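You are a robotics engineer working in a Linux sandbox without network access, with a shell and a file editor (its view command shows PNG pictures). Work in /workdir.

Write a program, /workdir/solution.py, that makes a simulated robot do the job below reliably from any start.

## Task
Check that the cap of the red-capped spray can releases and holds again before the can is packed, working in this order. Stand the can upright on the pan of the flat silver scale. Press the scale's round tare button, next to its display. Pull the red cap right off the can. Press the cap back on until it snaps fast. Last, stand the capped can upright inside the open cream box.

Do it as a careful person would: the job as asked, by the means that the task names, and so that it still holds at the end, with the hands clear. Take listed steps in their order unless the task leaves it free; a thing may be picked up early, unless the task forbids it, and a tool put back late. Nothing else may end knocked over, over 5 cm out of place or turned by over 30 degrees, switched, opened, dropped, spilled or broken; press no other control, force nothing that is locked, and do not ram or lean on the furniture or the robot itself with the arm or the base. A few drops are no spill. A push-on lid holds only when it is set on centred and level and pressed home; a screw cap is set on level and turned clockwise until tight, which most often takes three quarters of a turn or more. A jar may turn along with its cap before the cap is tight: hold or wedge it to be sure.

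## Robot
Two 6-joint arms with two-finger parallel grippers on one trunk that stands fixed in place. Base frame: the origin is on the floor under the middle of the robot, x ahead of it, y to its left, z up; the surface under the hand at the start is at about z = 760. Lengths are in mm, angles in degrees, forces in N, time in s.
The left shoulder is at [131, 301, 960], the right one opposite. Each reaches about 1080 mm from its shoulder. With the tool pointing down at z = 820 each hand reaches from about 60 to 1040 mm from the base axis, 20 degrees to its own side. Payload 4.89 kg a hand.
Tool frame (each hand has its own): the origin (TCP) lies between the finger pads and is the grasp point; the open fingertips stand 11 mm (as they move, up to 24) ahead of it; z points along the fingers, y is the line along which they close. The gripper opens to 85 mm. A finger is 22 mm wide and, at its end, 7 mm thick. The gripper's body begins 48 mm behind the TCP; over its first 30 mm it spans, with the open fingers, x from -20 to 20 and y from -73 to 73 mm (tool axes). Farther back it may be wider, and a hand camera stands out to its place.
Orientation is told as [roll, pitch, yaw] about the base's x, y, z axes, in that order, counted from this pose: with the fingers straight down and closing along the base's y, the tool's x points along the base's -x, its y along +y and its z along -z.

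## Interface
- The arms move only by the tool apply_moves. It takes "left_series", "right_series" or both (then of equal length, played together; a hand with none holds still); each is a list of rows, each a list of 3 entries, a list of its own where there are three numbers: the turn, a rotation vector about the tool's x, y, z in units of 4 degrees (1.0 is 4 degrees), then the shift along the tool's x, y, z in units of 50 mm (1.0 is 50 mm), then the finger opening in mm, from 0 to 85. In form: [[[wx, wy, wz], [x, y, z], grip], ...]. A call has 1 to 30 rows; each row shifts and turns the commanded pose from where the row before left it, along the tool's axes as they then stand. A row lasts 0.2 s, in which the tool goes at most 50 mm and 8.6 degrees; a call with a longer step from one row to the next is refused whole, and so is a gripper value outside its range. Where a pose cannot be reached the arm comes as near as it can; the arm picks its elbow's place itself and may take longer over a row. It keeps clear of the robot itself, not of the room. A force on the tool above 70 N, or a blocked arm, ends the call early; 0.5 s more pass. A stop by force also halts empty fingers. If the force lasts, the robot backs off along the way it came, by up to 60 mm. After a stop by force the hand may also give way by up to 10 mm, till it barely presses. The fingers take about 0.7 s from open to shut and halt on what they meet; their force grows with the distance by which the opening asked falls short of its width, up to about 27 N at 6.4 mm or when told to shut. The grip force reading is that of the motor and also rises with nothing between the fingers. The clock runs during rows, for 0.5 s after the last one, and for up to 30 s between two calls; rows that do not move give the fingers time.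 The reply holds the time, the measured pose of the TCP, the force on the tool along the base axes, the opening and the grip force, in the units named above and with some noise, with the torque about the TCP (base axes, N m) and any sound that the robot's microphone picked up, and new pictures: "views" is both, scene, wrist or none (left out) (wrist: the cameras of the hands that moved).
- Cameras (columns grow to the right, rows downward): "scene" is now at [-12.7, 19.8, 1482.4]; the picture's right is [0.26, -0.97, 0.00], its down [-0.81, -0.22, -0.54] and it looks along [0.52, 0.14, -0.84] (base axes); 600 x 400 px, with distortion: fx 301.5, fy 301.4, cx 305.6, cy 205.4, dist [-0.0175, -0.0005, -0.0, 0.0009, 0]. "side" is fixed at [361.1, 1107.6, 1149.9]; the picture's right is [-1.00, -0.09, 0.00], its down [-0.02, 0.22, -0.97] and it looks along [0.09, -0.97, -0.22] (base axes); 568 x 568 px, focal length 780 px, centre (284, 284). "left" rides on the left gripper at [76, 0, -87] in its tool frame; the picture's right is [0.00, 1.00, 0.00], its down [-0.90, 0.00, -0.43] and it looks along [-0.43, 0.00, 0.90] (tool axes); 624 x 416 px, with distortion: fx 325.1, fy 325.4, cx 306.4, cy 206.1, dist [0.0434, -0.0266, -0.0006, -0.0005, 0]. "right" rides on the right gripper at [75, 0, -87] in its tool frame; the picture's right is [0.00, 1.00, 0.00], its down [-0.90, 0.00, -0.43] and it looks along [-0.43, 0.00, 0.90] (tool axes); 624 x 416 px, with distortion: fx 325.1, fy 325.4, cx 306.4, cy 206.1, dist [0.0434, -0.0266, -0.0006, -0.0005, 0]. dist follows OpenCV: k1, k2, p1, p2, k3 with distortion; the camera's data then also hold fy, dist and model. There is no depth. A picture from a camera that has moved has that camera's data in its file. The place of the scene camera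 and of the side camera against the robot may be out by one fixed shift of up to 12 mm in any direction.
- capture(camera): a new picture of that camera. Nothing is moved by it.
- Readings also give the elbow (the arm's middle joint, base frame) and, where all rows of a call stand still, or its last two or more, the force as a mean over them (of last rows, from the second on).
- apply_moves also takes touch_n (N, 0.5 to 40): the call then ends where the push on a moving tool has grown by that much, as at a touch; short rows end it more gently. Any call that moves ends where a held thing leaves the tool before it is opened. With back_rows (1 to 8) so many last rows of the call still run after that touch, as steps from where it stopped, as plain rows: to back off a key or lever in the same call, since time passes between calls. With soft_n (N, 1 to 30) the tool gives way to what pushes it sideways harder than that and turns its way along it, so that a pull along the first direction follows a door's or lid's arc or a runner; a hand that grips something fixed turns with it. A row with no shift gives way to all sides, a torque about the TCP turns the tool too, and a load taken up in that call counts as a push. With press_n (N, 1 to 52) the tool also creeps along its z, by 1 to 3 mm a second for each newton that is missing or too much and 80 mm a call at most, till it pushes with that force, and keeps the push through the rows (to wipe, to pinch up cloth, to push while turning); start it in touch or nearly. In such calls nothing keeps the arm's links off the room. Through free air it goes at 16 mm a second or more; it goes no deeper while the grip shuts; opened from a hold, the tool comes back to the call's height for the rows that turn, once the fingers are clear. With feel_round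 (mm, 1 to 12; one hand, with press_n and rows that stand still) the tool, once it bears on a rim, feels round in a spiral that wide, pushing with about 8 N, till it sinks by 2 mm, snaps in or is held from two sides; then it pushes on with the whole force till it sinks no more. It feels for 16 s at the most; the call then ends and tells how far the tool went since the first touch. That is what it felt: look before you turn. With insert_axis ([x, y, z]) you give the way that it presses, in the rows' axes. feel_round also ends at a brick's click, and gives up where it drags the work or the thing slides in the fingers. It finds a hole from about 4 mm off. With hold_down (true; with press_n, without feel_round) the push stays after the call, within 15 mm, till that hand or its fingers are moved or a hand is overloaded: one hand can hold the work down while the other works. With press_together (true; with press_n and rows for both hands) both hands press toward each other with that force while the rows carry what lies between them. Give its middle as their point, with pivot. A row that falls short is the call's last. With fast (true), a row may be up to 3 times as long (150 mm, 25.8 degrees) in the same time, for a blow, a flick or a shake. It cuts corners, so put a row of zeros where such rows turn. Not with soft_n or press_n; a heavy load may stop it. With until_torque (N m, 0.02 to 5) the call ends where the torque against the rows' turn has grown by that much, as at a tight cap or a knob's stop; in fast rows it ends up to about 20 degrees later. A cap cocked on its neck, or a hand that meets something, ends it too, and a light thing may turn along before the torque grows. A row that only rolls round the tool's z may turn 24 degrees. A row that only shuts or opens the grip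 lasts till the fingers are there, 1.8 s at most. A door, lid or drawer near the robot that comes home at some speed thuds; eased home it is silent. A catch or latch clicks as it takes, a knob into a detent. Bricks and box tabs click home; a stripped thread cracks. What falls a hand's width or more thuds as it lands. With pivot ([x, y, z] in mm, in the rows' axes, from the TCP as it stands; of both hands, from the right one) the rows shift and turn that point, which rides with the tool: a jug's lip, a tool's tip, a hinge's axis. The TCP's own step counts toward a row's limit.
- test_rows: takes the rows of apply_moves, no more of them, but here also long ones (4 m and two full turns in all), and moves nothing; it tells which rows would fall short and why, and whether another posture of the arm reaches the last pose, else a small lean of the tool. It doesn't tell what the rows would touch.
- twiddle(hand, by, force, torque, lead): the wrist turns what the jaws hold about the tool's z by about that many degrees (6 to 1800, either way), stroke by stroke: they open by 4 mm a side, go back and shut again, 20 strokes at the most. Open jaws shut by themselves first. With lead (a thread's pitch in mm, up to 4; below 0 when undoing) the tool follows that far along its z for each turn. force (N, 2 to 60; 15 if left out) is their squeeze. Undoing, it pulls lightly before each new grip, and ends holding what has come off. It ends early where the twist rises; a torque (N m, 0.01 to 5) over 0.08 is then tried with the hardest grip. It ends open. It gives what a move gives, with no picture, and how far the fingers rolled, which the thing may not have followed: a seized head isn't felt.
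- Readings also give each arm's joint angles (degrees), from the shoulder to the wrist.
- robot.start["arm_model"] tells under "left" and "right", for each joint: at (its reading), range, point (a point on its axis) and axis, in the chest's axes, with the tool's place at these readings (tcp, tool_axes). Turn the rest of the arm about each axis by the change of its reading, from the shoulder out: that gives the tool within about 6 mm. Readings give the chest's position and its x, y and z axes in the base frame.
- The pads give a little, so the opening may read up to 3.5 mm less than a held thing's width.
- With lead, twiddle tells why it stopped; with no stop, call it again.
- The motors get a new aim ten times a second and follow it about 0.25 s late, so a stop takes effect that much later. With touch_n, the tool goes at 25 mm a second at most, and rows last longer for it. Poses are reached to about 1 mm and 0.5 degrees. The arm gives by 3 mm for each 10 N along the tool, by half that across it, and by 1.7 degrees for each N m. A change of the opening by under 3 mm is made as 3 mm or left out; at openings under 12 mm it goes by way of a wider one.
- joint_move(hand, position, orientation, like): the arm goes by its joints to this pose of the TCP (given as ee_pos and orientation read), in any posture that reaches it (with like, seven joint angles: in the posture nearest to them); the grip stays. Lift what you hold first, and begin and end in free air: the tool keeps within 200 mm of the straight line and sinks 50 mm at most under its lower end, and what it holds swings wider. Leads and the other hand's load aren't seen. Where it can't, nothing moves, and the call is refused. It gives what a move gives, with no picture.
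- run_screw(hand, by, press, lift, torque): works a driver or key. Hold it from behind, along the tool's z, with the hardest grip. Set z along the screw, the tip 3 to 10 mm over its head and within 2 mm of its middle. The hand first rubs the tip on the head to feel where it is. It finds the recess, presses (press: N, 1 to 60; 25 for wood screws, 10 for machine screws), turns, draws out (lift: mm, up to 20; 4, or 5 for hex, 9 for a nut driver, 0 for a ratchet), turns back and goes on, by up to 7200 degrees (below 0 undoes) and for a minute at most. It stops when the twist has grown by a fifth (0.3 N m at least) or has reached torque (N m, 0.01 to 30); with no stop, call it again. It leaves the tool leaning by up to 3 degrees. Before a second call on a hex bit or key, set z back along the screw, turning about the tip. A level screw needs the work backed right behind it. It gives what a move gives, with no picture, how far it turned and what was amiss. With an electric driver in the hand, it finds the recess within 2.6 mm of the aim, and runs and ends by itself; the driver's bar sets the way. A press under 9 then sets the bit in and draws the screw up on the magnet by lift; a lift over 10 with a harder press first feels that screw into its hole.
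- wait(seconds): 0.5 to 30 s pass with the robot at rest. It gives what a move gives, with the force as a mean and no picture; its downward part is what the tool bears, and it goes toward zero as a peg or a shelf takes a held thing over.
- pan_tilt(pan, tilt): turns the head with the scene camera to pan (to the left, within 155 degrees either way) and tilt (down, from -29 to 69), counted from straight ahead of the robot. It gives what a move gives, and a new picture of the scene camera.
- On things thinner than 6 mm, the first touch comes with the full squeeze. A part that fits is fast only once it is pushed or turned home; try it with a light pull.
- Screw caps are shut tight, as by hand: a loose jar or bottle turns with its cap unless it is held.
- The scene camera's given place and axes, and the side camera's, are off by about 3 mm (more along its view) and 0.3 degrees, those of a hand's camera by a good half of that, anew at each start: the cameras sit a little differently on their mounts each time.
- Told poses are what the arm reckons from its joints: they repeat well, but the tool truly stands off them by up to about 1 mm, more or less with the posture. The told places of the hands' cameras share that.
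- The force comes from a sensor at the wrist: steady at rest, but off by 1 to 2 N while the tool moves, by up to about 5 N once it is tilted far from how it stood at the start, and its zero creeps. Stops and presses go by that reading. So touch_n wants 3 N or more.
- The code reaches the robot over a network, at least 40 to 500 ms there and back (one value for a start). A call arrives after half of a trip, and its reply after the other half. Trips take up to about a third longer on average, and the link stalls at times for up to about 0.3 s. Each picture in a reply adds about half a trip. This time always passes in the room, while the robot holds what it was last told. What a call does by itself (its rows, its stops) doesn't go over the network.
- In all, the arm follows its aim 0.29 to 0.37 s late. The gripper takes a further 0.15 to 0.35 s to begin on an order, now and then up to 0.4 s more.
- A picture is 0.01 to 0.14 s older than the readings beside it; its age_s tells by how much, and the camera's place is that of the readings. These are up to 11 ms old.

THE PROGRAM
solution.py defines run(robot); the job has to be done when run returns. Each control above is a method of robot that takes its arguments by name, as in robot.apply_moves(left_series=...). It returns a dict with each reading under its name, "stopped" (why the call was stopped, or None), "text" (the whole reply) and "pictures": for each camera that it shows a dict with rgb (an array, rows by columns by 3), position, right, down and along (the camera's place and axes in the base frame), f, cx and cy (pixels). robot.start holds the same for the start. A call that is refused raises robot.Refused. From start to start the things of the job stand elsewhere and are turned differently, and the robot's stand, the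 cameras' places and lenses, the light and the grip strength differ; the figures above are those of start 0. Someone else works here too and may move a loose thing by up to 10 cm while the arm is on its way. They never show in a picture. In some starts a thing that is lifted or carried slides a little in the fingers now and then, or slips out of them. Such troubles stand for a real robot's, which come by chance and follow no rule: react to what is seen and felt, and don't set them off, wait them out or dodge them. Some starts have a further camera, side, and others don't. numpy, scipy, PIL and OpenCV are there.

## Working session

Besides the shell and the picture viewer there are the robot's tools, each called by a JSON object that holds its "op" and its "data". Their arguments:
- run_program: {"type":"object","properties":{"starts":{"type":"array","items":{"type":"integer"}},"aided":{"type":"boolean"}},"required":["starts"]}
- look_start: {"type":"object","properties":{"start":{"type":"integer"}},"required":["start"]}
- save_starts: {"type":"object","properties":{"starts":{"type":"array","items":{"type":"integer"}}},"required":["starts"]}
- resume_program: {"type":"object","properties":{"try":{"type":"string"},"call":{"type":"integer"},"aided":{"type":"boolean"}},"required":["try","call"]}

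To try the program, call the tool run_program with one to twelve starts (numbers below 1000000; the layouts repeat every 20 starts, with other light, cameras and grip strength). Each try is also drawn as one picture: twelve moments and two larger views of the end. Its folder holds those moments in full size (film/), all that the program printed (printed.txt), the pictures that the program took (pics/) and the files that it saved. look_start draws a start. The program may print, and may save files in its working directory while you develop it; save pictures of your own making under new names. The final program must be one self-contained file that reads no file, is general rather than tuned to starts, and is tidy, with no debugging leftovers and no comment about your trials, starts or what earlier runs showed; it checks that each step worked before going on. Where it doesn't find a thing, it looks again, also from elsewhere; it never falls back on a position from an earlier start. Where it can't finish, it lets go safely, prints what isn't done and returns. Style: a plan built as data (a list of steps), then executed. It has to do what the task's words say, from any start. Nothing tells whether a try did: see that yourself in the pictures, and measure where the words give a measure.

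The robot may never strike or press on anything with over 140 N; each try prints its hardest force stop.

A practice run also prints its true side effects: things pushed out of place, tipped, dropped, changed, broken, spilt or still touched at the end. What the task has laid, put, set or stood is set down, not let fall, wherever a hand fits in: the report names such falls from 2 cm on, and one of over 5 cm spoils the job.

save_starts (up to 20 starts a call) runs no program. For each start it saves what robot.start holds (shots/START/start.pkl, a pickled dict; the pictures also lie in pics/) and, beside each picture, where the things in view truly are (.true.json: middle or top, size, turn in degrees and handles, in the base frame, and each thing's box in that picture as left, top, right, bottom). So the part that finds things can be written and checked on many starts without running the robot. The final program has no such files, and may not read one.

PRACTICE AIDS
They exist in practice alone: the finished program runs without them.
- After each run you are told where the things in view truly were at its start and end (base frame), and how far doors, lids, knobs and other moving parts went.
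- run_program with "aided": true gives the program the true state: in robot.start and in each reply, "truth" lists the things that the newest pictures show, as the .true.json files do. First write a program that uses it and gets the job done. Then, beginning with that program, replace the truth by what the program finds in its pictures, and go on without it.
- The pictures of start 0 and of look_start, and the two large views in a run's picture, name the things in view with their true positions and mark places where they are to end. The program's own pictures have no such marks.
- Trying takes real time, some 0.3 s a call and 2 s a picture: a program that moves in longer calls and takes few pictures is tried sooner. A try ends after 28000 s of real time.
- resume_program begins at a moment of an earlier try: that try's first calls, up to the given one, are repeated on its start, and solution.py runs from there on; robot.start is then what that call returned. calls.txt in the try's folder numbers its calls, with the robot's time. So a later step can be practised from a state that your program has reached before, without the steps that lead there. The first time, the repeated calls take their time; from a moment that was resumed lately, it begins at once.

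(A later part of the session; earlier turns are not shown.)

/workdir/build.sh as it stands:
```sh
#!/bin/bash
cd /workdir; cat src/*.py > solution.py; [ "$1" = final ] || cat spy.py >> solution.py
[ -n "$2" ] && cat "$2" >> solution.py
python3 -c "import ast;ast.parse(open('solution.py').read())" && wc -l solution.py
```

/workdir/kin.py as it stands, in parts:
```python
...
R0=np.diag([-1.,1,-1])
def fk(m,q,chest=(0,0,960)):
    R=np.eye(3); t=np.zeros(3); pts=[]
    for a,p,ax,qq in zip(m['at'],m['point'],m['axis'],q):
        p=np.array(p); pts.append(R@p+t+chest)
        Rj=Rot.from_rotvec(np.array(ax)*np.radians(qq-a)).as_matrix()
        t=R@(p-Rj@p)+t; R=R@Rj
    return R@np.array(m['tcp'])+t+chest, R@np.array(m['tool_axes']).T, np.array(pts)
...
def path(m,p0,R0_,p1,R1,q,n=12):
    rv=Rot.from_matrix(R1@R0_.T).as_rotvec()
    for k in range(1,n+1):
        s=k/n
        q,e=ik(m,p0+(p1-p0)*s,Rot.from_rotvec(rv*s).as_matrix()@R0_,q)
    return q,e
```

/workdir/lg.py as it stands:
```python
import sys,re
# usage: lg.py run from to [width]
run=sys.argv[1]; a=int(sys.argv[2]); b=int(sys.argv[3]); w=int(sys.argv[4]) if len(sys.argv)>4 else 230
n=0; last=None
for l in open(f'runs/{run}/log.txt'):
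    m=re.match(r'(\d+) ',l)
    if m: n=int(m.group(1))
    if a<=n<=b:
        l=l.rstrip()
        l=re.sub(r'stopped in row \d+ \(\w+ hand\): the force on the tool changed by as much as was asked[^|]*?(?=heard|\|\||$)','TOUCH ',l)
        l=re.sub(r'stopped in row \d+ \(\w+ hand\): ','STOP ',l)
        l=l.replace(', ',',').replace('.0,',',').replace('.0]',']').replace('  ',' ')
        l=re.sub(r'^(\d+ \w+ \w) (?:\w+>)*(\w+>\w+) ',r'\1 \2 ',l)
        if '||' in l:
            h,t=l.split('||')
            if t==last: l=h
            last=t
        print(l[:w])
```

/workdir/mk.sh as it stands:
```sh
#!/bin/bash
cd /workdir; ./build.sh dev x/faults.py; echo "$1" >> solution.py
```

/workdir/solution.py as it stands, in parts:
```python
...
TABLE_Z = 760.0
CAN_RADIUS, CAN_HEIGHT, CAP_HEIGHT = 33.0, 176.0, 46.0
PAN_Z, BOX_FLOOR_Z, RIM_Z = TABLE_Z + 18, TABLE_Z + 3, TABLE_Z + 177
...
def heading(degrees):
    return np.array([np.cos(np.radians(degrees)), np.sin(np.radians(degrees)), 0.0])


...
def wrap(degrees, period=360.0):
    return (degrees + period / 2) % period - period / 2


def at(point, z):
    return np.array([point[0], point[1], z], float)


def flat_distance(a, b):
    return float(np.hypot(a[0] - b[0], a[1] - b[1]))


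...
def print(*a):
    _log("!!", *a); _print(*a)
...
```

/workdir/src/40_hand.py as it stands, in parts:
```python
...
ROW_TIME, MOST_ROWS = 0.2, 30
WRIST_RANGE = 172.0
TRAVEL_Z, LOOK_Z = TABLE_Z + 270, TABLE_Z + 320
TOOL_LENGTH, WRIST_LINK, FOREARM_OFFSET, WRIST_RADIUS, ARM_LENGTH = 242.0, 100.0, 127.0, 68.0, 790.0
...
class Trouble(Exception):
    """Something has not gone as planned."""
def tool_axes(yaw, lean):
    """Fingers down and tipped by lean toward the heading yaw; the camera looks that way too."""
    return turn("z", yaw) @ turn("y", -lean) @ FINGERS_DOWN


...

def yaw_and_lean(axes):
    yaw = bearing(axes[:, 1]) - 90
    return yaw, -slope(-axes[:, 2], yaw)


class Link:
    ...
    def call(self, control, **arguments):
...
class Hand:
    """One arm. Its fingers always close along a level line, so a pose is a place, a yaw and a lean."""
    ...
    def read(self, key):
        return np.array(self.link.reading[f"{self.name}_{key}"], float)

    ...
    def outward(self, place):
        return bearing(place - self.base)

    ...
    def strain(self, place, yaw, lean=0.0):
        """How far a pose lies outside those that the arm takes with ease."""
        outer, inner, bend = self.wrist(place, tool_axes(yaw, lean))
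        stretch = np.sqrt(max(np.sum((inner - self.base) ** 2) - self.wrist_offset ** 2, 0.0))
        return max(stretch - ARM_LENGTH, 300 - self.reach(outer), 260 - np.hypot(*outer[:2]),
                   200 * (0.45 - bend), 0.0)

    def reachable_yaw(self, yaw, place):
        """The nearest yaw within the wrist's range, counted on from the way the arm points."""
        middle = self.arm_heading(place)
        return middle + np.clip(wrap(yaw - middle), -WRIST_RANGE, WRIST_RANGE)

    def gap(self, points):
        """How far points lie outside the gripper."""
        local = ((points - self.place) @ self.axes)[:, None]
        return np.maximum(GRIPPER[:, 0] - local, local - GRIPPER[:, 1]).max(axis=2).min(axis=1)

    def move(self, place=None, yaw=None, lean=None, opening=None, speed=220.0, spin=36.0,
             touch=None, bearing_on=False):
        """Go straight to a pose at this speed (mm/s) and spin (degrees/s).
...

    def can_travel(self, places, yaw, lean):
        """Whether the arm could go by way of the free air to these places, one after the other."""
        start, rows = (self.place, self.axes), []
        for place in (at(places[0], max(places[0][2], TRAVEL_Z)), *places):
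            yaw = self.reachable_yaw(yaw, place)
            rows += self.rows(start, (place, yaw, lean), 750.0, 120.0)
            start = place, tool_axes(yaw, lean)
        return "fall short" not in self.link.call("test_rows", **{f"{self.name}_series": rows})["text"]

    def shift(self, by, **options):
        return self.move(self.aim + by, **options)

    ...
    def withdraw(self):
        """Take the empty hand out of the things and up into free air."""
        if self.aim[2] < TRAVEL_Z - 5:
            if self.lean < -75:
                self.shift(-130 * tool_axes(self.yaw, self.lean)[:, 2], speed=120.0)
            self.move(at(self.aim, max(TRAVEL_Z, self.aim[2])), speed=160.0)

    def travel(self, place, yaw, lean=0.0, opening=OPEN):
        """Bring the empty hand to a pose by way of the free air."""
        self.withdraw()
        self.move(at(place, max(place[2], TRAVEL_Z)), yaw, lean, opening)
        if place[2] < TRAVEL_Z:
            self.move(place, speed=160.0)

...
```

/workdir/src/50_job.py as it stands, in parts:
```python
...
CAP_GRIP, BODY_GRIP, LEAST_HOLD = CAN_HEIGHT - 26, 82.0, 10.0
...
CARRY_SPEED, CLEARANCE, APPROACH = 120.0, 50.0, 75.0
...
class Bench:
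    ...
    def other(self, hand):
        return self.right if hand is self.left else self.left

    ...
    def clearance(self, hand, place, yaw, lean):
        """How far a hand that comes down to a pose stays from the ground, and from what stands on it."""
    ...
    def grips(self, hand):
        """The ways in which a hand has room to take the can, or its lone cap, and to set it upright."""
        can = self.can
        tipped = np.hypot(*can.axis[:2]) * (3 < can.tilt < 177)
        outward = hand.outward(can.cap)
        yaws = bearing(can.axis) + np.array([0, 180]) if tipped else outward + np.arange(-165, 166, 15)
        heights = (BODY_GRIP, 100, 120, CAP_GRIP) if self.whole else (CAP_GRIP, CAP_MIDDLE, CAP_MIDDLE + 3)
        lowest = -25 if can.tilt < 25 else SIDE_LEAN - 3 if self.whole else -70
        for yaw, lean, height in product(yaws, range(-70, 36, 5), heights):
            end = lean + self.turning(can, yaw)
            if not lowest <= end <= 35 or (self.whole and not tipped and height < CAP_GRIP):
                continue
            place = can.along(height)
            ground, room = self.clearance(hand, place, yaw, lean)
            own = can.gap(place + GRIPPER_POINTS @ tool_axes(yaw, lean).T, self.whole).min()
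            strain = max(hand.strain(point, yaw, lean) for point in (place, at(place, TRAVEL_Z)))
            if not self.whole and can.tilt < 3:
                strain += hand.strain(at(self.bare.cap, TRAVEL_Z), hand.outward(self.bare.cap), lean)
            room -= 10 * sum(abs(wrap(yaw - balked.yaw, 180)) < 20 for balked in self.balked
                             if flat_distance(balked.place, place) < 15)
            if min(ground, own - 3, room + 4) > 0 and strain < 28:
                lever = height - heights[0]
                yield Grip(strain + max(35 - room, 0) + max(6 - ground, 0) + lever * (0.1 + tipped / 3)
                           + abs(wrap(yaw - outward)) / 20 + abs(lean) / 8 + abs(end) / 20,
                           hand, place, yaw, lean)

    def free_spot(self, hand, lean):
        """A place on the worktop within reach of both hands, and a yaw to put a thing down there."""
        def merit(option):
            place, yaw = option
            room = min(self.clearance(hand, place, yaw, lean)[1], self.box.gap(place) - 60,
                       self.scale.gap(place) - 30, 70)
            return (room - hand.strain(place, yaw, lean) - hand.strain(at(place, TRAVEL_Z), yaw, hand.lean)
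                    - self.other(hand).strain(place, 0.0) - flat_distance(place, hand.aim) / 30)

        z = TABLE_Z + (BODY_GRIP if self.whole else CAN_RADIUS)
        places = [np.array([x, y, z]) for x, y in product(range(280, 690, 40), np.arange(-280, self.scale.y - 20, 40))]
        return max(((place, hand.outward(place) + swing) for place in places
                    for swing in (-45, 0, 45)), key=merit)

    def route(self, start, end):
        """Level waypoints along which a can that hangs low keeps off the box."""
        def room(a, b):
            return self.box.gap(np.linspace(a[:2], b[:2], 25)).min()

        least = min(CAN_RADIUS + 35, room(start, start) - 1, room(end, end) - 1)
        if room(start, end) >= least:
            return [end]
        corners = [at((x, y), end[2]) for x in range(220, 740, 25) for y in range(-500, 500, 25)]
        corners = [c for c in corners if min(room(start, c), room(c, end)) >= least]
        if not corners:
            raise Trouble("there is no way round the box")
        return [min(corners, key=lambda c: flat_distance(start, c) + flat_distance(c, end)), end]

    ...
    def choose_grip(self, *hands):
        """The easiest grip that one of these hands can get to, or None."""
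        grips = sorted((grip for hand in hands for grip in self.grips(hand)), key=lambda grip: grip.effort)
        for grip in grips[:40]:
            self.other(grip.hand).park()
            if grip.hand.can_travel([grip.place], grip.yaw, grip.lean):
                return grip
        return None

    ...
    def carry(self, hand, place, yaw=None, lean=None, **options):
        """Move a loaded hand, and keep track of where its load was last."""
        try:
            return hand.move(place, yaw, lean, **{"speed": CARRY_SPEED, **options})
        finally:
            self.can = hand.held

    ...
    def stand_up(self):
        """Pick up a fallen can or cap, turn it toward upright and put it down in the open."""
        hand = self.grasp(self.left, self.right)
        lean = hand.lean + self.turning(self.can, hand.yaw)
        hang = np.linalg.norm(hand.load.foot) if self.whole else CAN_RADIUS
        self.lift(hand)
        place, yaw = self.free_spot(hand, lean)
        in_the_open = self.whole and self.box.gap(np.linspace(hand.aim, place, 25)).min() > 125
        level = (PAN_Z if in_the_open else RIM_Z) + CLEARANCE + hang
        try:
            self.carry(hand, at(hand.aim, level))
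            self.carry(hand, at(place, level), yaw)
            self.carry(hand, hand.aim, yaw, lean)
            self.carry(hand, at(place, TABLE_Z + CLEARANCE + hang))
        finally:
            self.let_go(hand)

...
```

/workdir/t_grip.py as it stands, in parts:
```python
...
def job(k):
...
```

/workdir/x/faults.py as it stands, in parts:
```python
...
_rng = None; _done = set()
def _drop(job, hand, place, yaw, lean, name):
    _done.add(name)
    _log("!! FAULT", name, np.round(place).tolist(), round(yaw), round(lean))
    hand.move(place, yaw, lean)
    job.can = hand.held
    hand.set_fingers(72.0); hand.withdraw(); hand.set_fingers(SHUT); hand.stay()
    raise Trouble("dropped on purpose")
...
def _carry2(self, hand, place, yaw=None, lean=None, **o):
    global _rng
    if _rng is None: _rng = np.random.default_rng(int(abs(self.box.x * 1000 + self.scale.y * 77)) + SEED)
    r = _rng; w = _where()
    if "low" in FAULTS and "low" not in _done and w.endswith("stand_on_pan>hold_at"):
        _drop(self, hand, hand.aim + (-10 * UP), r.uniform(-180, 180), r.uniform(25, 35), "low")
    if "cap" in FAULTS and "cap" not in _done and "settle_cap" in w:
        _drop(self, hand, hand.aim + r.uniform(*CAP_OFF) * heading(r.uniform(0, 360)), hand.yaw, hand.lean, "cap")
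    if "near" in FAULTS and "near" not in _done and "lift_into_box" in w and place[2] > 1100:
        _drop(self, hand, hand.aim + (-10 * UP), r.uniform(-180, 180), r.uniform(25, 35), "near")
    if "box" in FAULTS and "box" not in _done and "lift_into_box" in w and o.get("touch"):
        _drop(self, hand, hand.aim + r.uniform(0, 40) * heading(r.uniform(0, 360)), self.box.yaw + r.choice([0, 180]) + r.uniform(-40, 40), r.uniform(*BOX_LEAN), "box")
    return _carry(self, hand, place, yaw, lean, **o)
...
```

```bash
cd /workdir && python3 lg.py 019_start5 128 146 300; grep -E '^(127|128|129|13[0-6]) ' runs/019_start5/log.txt | cut -c1-120 | head -3; ls runs/019_start5
```

```text
128 appl r check_load>picture t239 [635.4,74.3,860.4] [0.2,-5,135.2] F [0,-0.1,-3.8] g 65.6 32.2 || can [636,74,861] 90 lid [687,23,860] 90 box [520,-194] 69.0
   = refine_can xy Can[685.6,24.5,860.6] ax[0.71,-0.7,-0] [[0.65,0]]
129 appl r make_ready>stand_up t244 [634.4,73.1,1069.7] [0,-5.2,134.9] F [0.3,0.1,-4.2] g 65.6 32.6 || can [635,73,1070] 90 lid [686,22,1069] 90 box [520,-194] 69.0
130 appl r make_ready>stand_up t247 [400.5,79.9,1069] [0.1,-5,101] F [1.1,-0.1,-3.5] g 65.6 32.3 || can [401,79,1069] 90 lid [415,8,1069] 90 box [520,-194] 69.0
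131 appl r make_ready>stand_up t253 [406,79.6,1064.1] [17.9,84.4,118.8] F [26.7,-4.2,-27.9] g 67.2 31.4 || can [403,79,1040] 8 lid [413,76,1111] 8 box [520,-194] 69.0
132 appl r make_ready>stand_up t256 [400.4,80.2,898] [-20.8,84.9,79.9] F [3.2,-1.9,-3.3] g 65.2 32.6 heard: pop || can [400,81,871] 8 lid [401,71,944] 8 box [520,-194] 69.0
133 appl r stand_up>let_go t259 [399.8,80.5,870.9] [-4,85.2,96.6] F [3.4,-1.4,0.2] g 65.2 32.1 TOUCH || can [399,81,844] 8 lid [401,71,917] 8 box [520,-194] 69.0
134 appl r let_go>set_fingers t260 [399.8,80.4,871] [-4.1,85.1,96.5] F [3.6,-1.6,0] g 85.2 0.0 || can [397,92,841] 0 lid [391,98,914] 9 box [520,-194] 69.0
135 appl r let_go>withdraw t262 [389.1,131.5,875.3] [1.8,84.9,102.5] F [3.4,-2.7,0.1] g 85.2 0.1 
!! stand the can in the box: the right hand fell short of its aim
136 appl r regroup>withdraw t263 [389.2,131.1,875.3] [1.7,85.1,102.4] F [3.6,-2.6,-0.2] g 85.2 0.0 
!! stand the can in the box: the right hand fell short of its aim
137 appl r regroup>withdraw t264 [388.2,131.7,875.4] [1.6,85,102.3] F [3.4,-2.3,0] g 85.2 0.1 
!! stand the can in the box: the right hand fell short of its aim
138 appl r regroup>withdraw t265 [387.6,132.6,875.3] [1.6,84.9,102.4] F [3.3,-2.2,-0.1] g 85.2 0.1 
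!! stand the can in the box: the right hand fell short of its aim
139 appl r regroup>withdraw t266 [387.3,132.9,875.2] [1.6,84.9,102.4] F [3.5,-2,0] g 85.2 0.1 
!! stand the can in the box: the right hand fell short of its aim
140 appl r regroup>withdraw t267 [386.9,133.8,875.3] [1.5,84.8,102.5] F [3.7,-2.3,0] g 85.2 0.1 
!! stand the can in the box: the right hand fell short of its aim
141 appl r regroup>withdraw t268 [385.6,134.3,875.3] [1.5,84.7,102.5] F [3.7,-2.3,-0.2] g 85.2 0.1 
!! stand the can in the box: the right hand fell short of its aim
142 appl r regroup>withdraw t269 [385.7,134.2,875.3] [1.5,84.7,102.5] F [3.8,-2.4,0] g 85.2 0.0 
!! stand the can in the box: the right hand fell short of its aim
143 appl r regroup>withdraw t270 [385.2,135.1,876.1] [1.3,84.5,102.5] F [3.5,-2.5,-0.3] g 85.2 0.0 
!! stand the can in the box: the right hand fell short of its aim
144 appl r regroup>withdraw t271 [384.3,135.7,876.4] [1.2,84.5,102.4] F [3.4,-2.6,-0.7] g 85.2 0.0 
!! stand the can in the box: the right hand fell short of its aim
145 appl r regroup>withdraw t272 [384.2,136.2,876.2] [1.2,84.4,102.5] F [3.2,-2.9,-0.8] g 85.2 0.0 
!! stand the can in the box: the right hand fell short of its aim
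146 appl r let_go>withdraw t273 [383.6,136.9,876.3] [1.1,84.3,102.5] F [3.5,-2.8,-0.7] g 85.2 0.1 
!! Not done: stand the can in the box
127 appl r pack>fetch>make_ready>stand_up>lift t238 [635.4, 74.3, 860.6] [0.2, -5.0, 135.3] F [0.1, -0.1, -3.9] g 65.6 3
128 appl r pack>fetch>make_ready>stand_up>lift>check_grip>check_load>picture t239 [635.4, 74.3, 860.4] [0.2, -5.0, 135.2
129 appl r pack>fetch>make_ready>stand_up t244 [634.4, 73.1, 1069.7] [0.0, -5.2, 134.9] F [0.3, 0.1, -4.2] g 65.6 32.6  
calls.txt
film
film.png
log.txt
pics
printed.txt
solution.py
```

View /workdir/runs/019_start5/film.png

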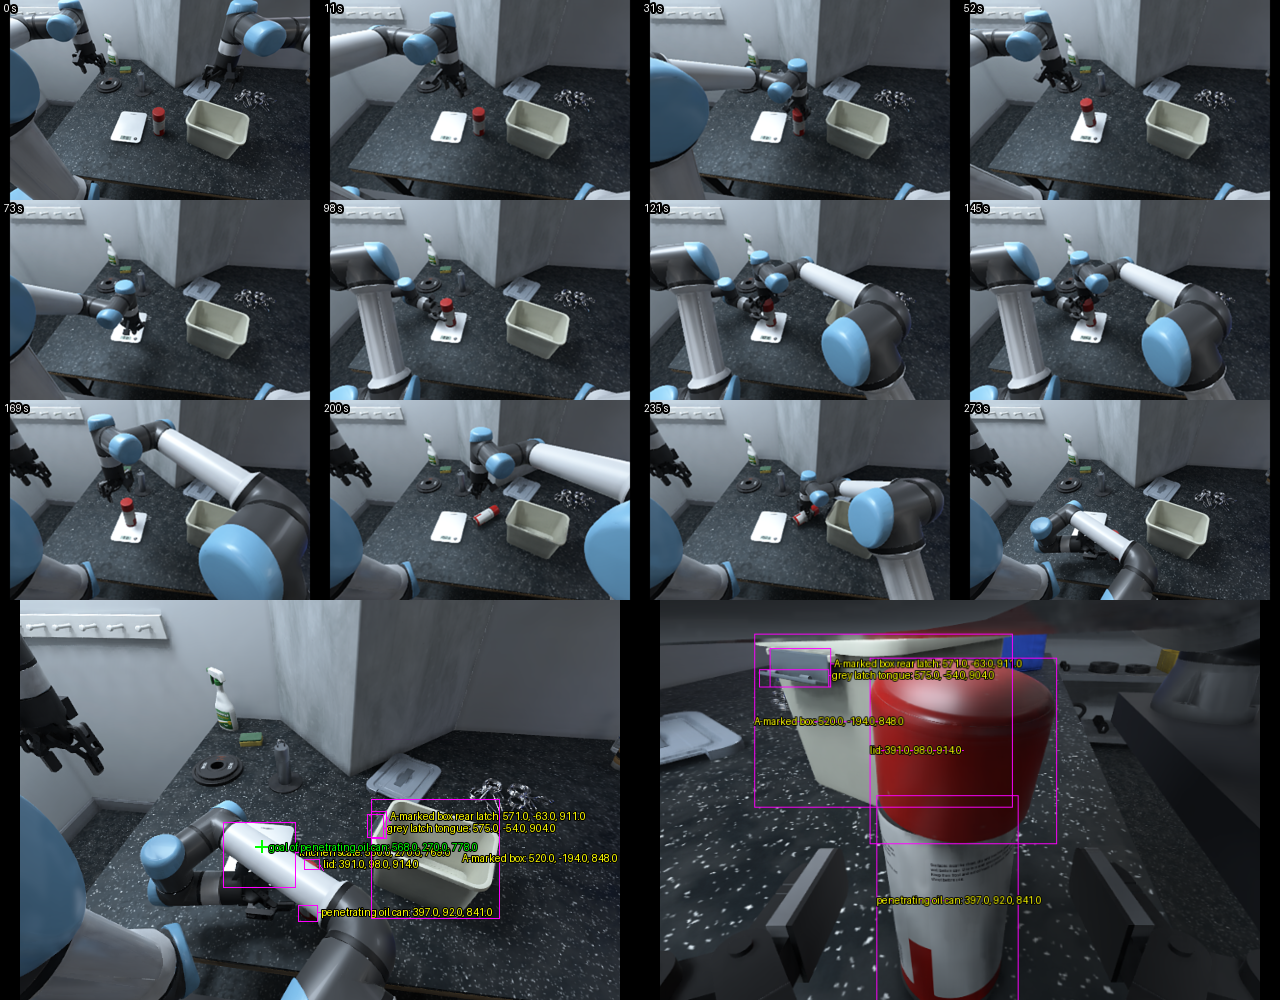

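```bash
cd /workdir && python3 - <<'E'
p='src/40_hand.py'; s=open(p).read()
old=s[s.index('    def can_travel(self'):s.index('    def shift(self')]
new='''    def can_reach(self, poses):
        """Whether the arm could go straight to these poses, one after the other."""
        start, rows = (self.place, self.axes), []
        for place, yaw, lean in poses:
            yaw = self.reachable_yaw(yaw, place)
            rows += self.rows(start, (place, yaw, lean), 750.0, 120.0)
            start = place, tool_axes(yaw, lean)
        reply = self.link.call("test_rows", **{f"{self.name}_series": rows[:MOST_ROWS]})
        return "fall short" not in reply["text"]

    def can_travel(self, places, yaw, lean):
        """Whether the arm could go by way of the free air to these places."""
        return self.can_reach((place, yaw, lean) for place in (in_free_air(places[0]), *places))

'''
s=s.replace(old,new)
s=s.replace('''def yaw_and_lean(axes):''','''def in_free_air(place):
    return at(place, max(place[2], TRAVEL_Z))


def drawn_back(place, yaw, lean):
    """Where level fingers are clear of the can that they held; others leave it straight up."""
    return place - RETREAT * (lean < -60) * heading(yaw + 180)


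def yaw_and_lean(axes):''')
s=s.replace('TRAVEL_Z, LOOK_Z = TABLE_Z + 270, TABLE_Z + 320','TRAVEL_Z, LOOK_Z, RETREAT = TABLE_Z + 270, TABLE_Z + 320, 75.0')
s=s.replace('''            if self.lean < -75:
                self.shift(-130 * tool_axes(self.yaw, self.lean)[:, 2], speed=120.0)
            self.move(at(self.aim, max(TRAVEL_Z, self.aim[2])), speed=160.0)
''','''            if self.lean < -75:
                with suppress(Trouble):
                    self.move(drawn_back(self.aim, self.yaw, self.lean), speed=120.0)
            self.move(in_free_air(self.aim), speed=160.0)
''')
s=s.replace('''    return place - RETREAT * (lean < -60) * heading(yaw + 180)''','''    return place + RETREAT * (lean < -75) * heading(yaw)''')
s=s.replace("self.move(at(place, max(place[2], TRAVEL_Z)), yaw, lean, opening)","self.move(in_free_air(place), yaw, lean, opening)")
open(p,'w').write(s)

p='src/50_job.py'; s=open(p).read()
old=s[s.index('    def free_spot(self'):s.index('    def route(self')]
new='''    def free_spot(self, hand, lean, level):
        """A place on the worktop for both hands to reach, and a yaw to put a thing down there.

        The hand comes at the height level and takes its lean there, turned away from its forearm.
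        """
        def poses(place, yaw):
            back = drawn_back(place, yaw, lean)
            return [(at(place, level), yaw, hand.lean), (at(place, level), yaw, lean), (place, yaw, lean),
                    (back, yaw, lean), (in_free_air(back), yaw, lean)]

        def merit(option):
            place, yaw = option
            room = min(self.box.gap(place) - 60, self.scale.gap(place) - 30, 70,
                       *(self.clearance(hand, *pose)[1] for pose in poses(place, yaw)[2:4]))
            return (room - 2 * max(hand.strain(*pose) for pose in poses(place, yaw))
                    - self.other(hand).strain(place, 0.0) - flat_distance(place, hand.aim) / 30)

        z = TABLE_Z + (BODY_GRIP if self.whole else CAN_RADIUS)
        places = [np.array([x, y, z]) for x in range(280, 690, 40) for y in range(-280, int(self.scale.y), 40)]
        options = [(place, hand.outward(place) + hand.side * swing) for place in places
                   if min(self.box.gap(place), self.scale.gap(place)) > 45 for swing in (45, 70, 135, 160)]
        for option in sorted(options, key=merit, reverse=True)[:20]:
            if hand.can_reach(poses(*option)):
                return option
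        raise Trouble("there is no room to stand the can up")

'''
s=s.replace(old,new)
old=s[s.index("        place, yaw = self.free_spot(hand, lean)"):s.index("            self.carry(hand, at(hand.aim, level))")]
new='''        try:
            level = RIM_Z + CLEARANCE + hang
            place, yaw = self.free_spot(hand, lean, level)
            if self.whole and self.box.gap(np.linspace(hand.aim, place, 25)).min() > 125:
                level = PAN_Z + CLEARANCE + hang
'''
s=s.replace(old,new)
s=s.replace("for point in (place, at(place, TRAVEL_Z)))","for point in (place, in_free_air(place)))")
open(p,'w').write(s)
E
./build.sh final; sed -n '/def stand_up/,/def nudge/p' solution.py
cat > t_spot.py <<'E'
from t_grip import *
from kin import fk, path
def segd(a,b,c,d):
    P=np.linspace(a,b,25); Q=np.linspace(c,d,25); return np.linalg.norm(P[:,None]-Q[None],axis=2).min()
Hand.can_reach=lambda s,p:True
for k in range(20):
    j=job(k); st=j.link.reading; out=[]
    for h in (j.left,j.right):
        m=st['arm_model'][h.name]; h.aim=np.array([520.,60,860]); h.lean=0
        t=time.time(); lean=-85; level=RIM_Z+50+82
        place,yaw=j.free_spot(h,lean,level); t=time.time()-t
        yaw=h.reachable_yaw(yaw,place)
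        q=np.array(m['at'],float); p0,R0,_=fk(m,q); dmin=1e9; emax=0
        for lv in (level,PAN_Z+132):
          q=np.array(m['at'],float); p0,R0,_=fk(m,q)
          seq=[(at(place,lv),h.outward(place),0),(at(place,lv),(yaw+h.outward(place))/2,0),(at(place,lv),yaw,0)]+[(at(place,lv),yaw,l) for l in (-20,-40,-60,-75,-85)]+[(place,yaw,lean),(drawn_back(place,yaw,lean),yaw,lean)]
          for i,(p,y,l) in enumerate(seq):
            R1=tool_axes(y,l); q,e=path(m,p0,R0,p,R1,q,6); p0,R0=p,R1; emax=max(emax,e)
            pts=fk(m,q)[2]; a=p+94*R1[:,0]; b=p-82*R1[:,0]
            if 1<i<len(seq)-1: dmin=min(dmin,segd(a,b,pts[3],pts[4]))
        out.append(f"{h.name[0]} {place[:2]} s{wrap(yaw-h.outward(place)):.0f} room{j.clearance(h,place,yaw,lean)[1]:.0f} gr{j.clearance(h,place,yaw,lean)[0]:.0f} arm{dmin:.0f} e{emax:.0f} strain{h.strain(drawn_back(place,yaw,lean),yaw,lean):.0f} t{t:.1f}")
    print(k,' | '.join(out))
E
python3 t_spot.py
```

```text
1449 solution.py
    def stand_up(self):
        """Pick up a fallen can or cap, turn it toward upright and put it down in the open."""
        hand = self.grasp(self.left, self.right)
        lean = hand.lean + self.turning(self.can, hand.yaw)
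        hang = np.linalg.norm(hand.load.foot) if self.whole else CAN_RADIUS
        self.lift(hand)
        try:
            level = RIM_Z + CLEARANCE + hang
            place, yaw = self.free_spot(hand, lean, level)
            if self.whole and self.box.gap(np.linspace(hand.aim, place, 25)).min() > 125:
                level = PAN_Z + CLEARANCE + hang
            self.carry(hand, at(hand.aim, level))
            self.carry(hand, at(place, level), yaw)
            self.carry(hand, hand.aim, yaw, lean)
            self.carry(hand, at(place, TABLE_Z + CLEARANCE + hang))
        finally:
            self.let_go(hand)

    def nudge(self):
0 l [560.  40.] s160 room107 gr-80 arm258 e0 strain0 t0.5 | r [280. 160.] s-70 room107 gr35 arm286 e0 strain0 t0.5
1 l [600.  80.] s160 room96 gr-80 arm258 e0 strain0 t0.5 | r [280. 160.] s-70 room45 gr49 arm286 e0 strain0 t0.5
2 l [560.  40.] s160 room188 gr-80 arm258 e0 strain0 t0.7 | r [280.  40.] s-45 room146 gr49 arm223 e0 strain0 t0.6
3 l [560.  40.] s160 room150 gr-80 arm258 e0 strain0 t0.5 | r [280.  40.] s-45 room109 gr49 arm223 e0 strain0 t0.6
4 l [640. 120.] s160 room79 gr-80 arm258 e0 strain0 t0.5 | r [280. 160.] s-160 room15 gr-62 arm258 e0 strain0 t0.5
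5 l [600.  80.] s160 room89 gr-80 arm258 e0 strain0 t0.4 | r [280. 160.] s-70 room47 gr39 arm286 e0 strain0 t0.4
6 l [520.   0.] s160 room198 gr-62 arm258 e0 strain0 t0.6 | r [280.  40.] s-45 room146 gr41 arm223 e0 strain0 t0.6
7 l [560.  40.] s160 room151 gr-80 arm258 e0 strain0 t0.6 | r [280.  40.] s-45 room112 gr49 arm223 e0 strain0 t0.6
8 l [520.   0.] s160 room180 gr-80 arm258 e0 strain0 t0.6 | r [280.  40.] s-45 room146 gr39 arm223 e0 strain0 t0.6
9 l [520.   0.] s160 room221 gr-80 arm258 e0 strain0 t0.6 | r [280.  40.] s-45 room146 gr39 arm223 e0 strain0 t0.6
10 l [520.   0.] s160 room115 gr-80 arm258 e0 strain0 t0.5 | r [280.  40.] s-45 room123 gr39 arm223 e0 strain0 t0.5
11 l [560.  40.] s160 room188 gr-80 arm258 e0 strain0 t0.7 | r [280.  40.] s-45 room146 gr49 arm223 e0 strain0 t0.8
12 l [520.   0.] s160 room227 gr-80 arm258 e0 strain0 t0.7 | r [320.   0.] s-70 room107 gr49 arm288 e0 strain0 t0.7
13 l [520.   0.] s160 room213 gr-80 arm258 e0 strain0 t0.7 | r [280.  40.] s-45 room146 gr39 arm223 e0 strain0 t0.7
14 l [560.  40.] s160 room117 gr-80 arm258 e0 strain0 t0.6 | r [280.  40.] s-45 room81 gr49 arm223 e0 strain0 t0.6
15 l [560.  40.] s160 room188 gr-80 arm258 e0 strain0 t0.7 | r [280.  40.] s-45 room146 gr49 arm223 e0 strain0 t0.7
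16 l [320. 160.] s70 room95 gr33 arm271 e0 strain0 t0.5 | r [ 360. -280.] s-45 room46 gr49 arm217 e0 strain0 t0.5
17 l [560.  40.] s160 room188 gr-80 arm258 e0 strain0 t0.7 | r [280.  40.] s-45 room146 gr49 arm223 e0 strain0 t0.7
18 l [560.  40.] s160 room188 gr-75 arm258 e0 strain0 t0.7 | r [280.  40.] s-45 room146 gr49 arm223 e0 strain0 t0.7
19 l [640.  40.] s160 room78 gr-80 arm258 e0 strain0 t0.4 | r [280. 160.] s-70 room53 gr35 arm286 e0 strain0 t0.4
```

```bash
cd /workdir && sed -i 's/for swing in (45, 70, 135, 160)\]/for swing in (35, 55, 75)]/' src/50_job.py && ./build.sh final && python3 t_spot.py
```

```text
1449 solution.py
0 l [360.  40.] s75 room104 gr47 arm285 e0 strain0 t0.6 | r [280.  80.] s-55 room76 gr49 arm252 e0 strain0 t0.6
1 l [400. 120.] s75 room139 gr37 arm286 e0 strain0 t0.6 | r [280.  40.] s-35 room53 gr49 arm194 e0 strain0 t0.6
2 l [360.  40.] s75 room131 gr47 arm285 e0 strain0 t0.8 | r [280.  40.] s-55 room145 gr49 arm251 e0 strain0 t0.8
3 l [400. 120.] s75 room139 gr37 arm286 e0 strain0 t0.7 | r [280.  40.] s-55 room79 gr49 arm251 e0 strain0 t0.7
4 l [400. 120.] s75 room85 gr37 arm286 e0 strain0 t0.6 | r [280.  40.] s-35 room9 gr49 arm194 e0 strain0 t0.6
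5 l [360.  80.] s75 room88 gr37 arm286 e0 strain0 t0.6 | r [280. 200.] s-75 room71 gr39 arm283 e0 strain0 t0.6
6 l [360.  40.] s75 room131 gr37 arm285 e0 strain0 t0.8 | r [320.  40.] s-75 room70 gr49 arm285 e0 strain0 t0.8
7 l [360.  40.] s75 room131 gr47 arm285 e0 strain0 t0.7 | r [280.  80.] s-55 room119 gr49 arm252 e0 strain0 t0.7
8 l [360.  40.] s75 room131 gr37 arm285 e0 strain0 t0.7 | r [280.  40.] s-55 room108 gr49 arm251 e0 strain0 t0.7
9 l [360.  40.] s75 room131 gr37 arm285 e0 strain0 t0.7 | r [280.  40.] s-55 room151 gr49 arm251 e0 strain0 t0.5
10 l [360.  40.] s75 room131 gr37 arm285 e0 strain0 t0.4 | r [280.  40.] s-55 room82 gr49 arm251 e0 strain0 t0.4
11 l [400. 120.] s75 room139 gr37 arm286 e0 strain0 t0.6 | r [280.  40.] s-55 room145 gr49 arm251 e0 strain0 t0.6
12 l [360.  40.] s75 room131 gr37 arm285 e0 strain0 t0.5 | r [320.  40.] s-75 room131 gr49 arm285 e0 strain0 t0.6
13 l [360.  40.] s75 room131 gr37 arm285 e0 strain0 t0.6 | r [320.  40.] s-75 room82 gr49 arm285 e0 strain0 t0.7
14 l [360.  40.] s75 room129 gr47 arm285 e0 strain0 t0.5 | r [280.  80.] s-55 room90 gr49 arm252 e0 strain0 t0.6
15 l [360.  40.] s75 room131 gr47 arm285 e0 strain0 t0.6 | r [280.  40.] s-55 room115 gr49 arm251 e0 strain0 t0.6
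16 l [320. 160.] s55 room80 gr39 arm241 e0 strain0 t0.4 | r [ 360. -280.] s-55 room57 gr49 arm236 e0 strain0 t0.5
17 l [360.  40.] s75 room131 gr47 arm285 e0 strain0 t0.6 | r [320.  40.] s-75 room88 gr49 arm285 e0 strain0 t0.6
18 l [360.  40.] s75 room131 gr47 arm285 e0 strain0 t0.6 | r [280.  40.] s-55 room123 gr49 arm251 e0 strain0 t0.6
19 l [280.  80.] s75 room118 gr35 arm287 e0 strain0 t0.4 | r [280. 200.] s-75 room72 gr33 arm283 e0 strain0 t0.4
```

```bash
cd /workdir && python3 - <<'E'
p='src/50_job.py'; s=open(p).read()
s=s.replace('''        """The easiest grip that one of these hands can get to, or None."""
        grips = sorted((grip for hand in hands for grip in self.grips(hand)), key=lambda grip: grip.effort)
''','''        """The easiest grip that one of these hands can get to, rather the first one's; or None."""
        grips = sorted((grip for hand in hands for grip in self.grips(hand)),
                       key=lambda grip: grip.effort + 20 * hands.index(grip.hand))
''')
open(p,'w').write(s)
p='x/faults.py'; s=open(p).read()
s=s.replace('r.uniform(25, 35), "low"','r.uniform(*LEAN), "low"').replace('r.uniform(25, 35), "near"','r.uniform(*LEAN), "near"')
s+='LEAN = (42, 55)\n'
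s=s.replace('''    hand.move(place, yaw, lean)
''','''    yaw = hand.reachable_yaw(yaw, place)
    while not hand.can_reach([(place, yaw, lean)]) or job.clearance(hand, place, yaw, lean)[1] < 0 and name != "box":
        yaw = hand.reachable_yaw(_rng.uniform(-180, 180), place); lean -= 0.5
    hand.move(place, yaw, lean)
''')
open(p,'w').write(s)
E
./mk.sh 'FAULTS=("low","near")'
```

```text
1544 solution.py
```

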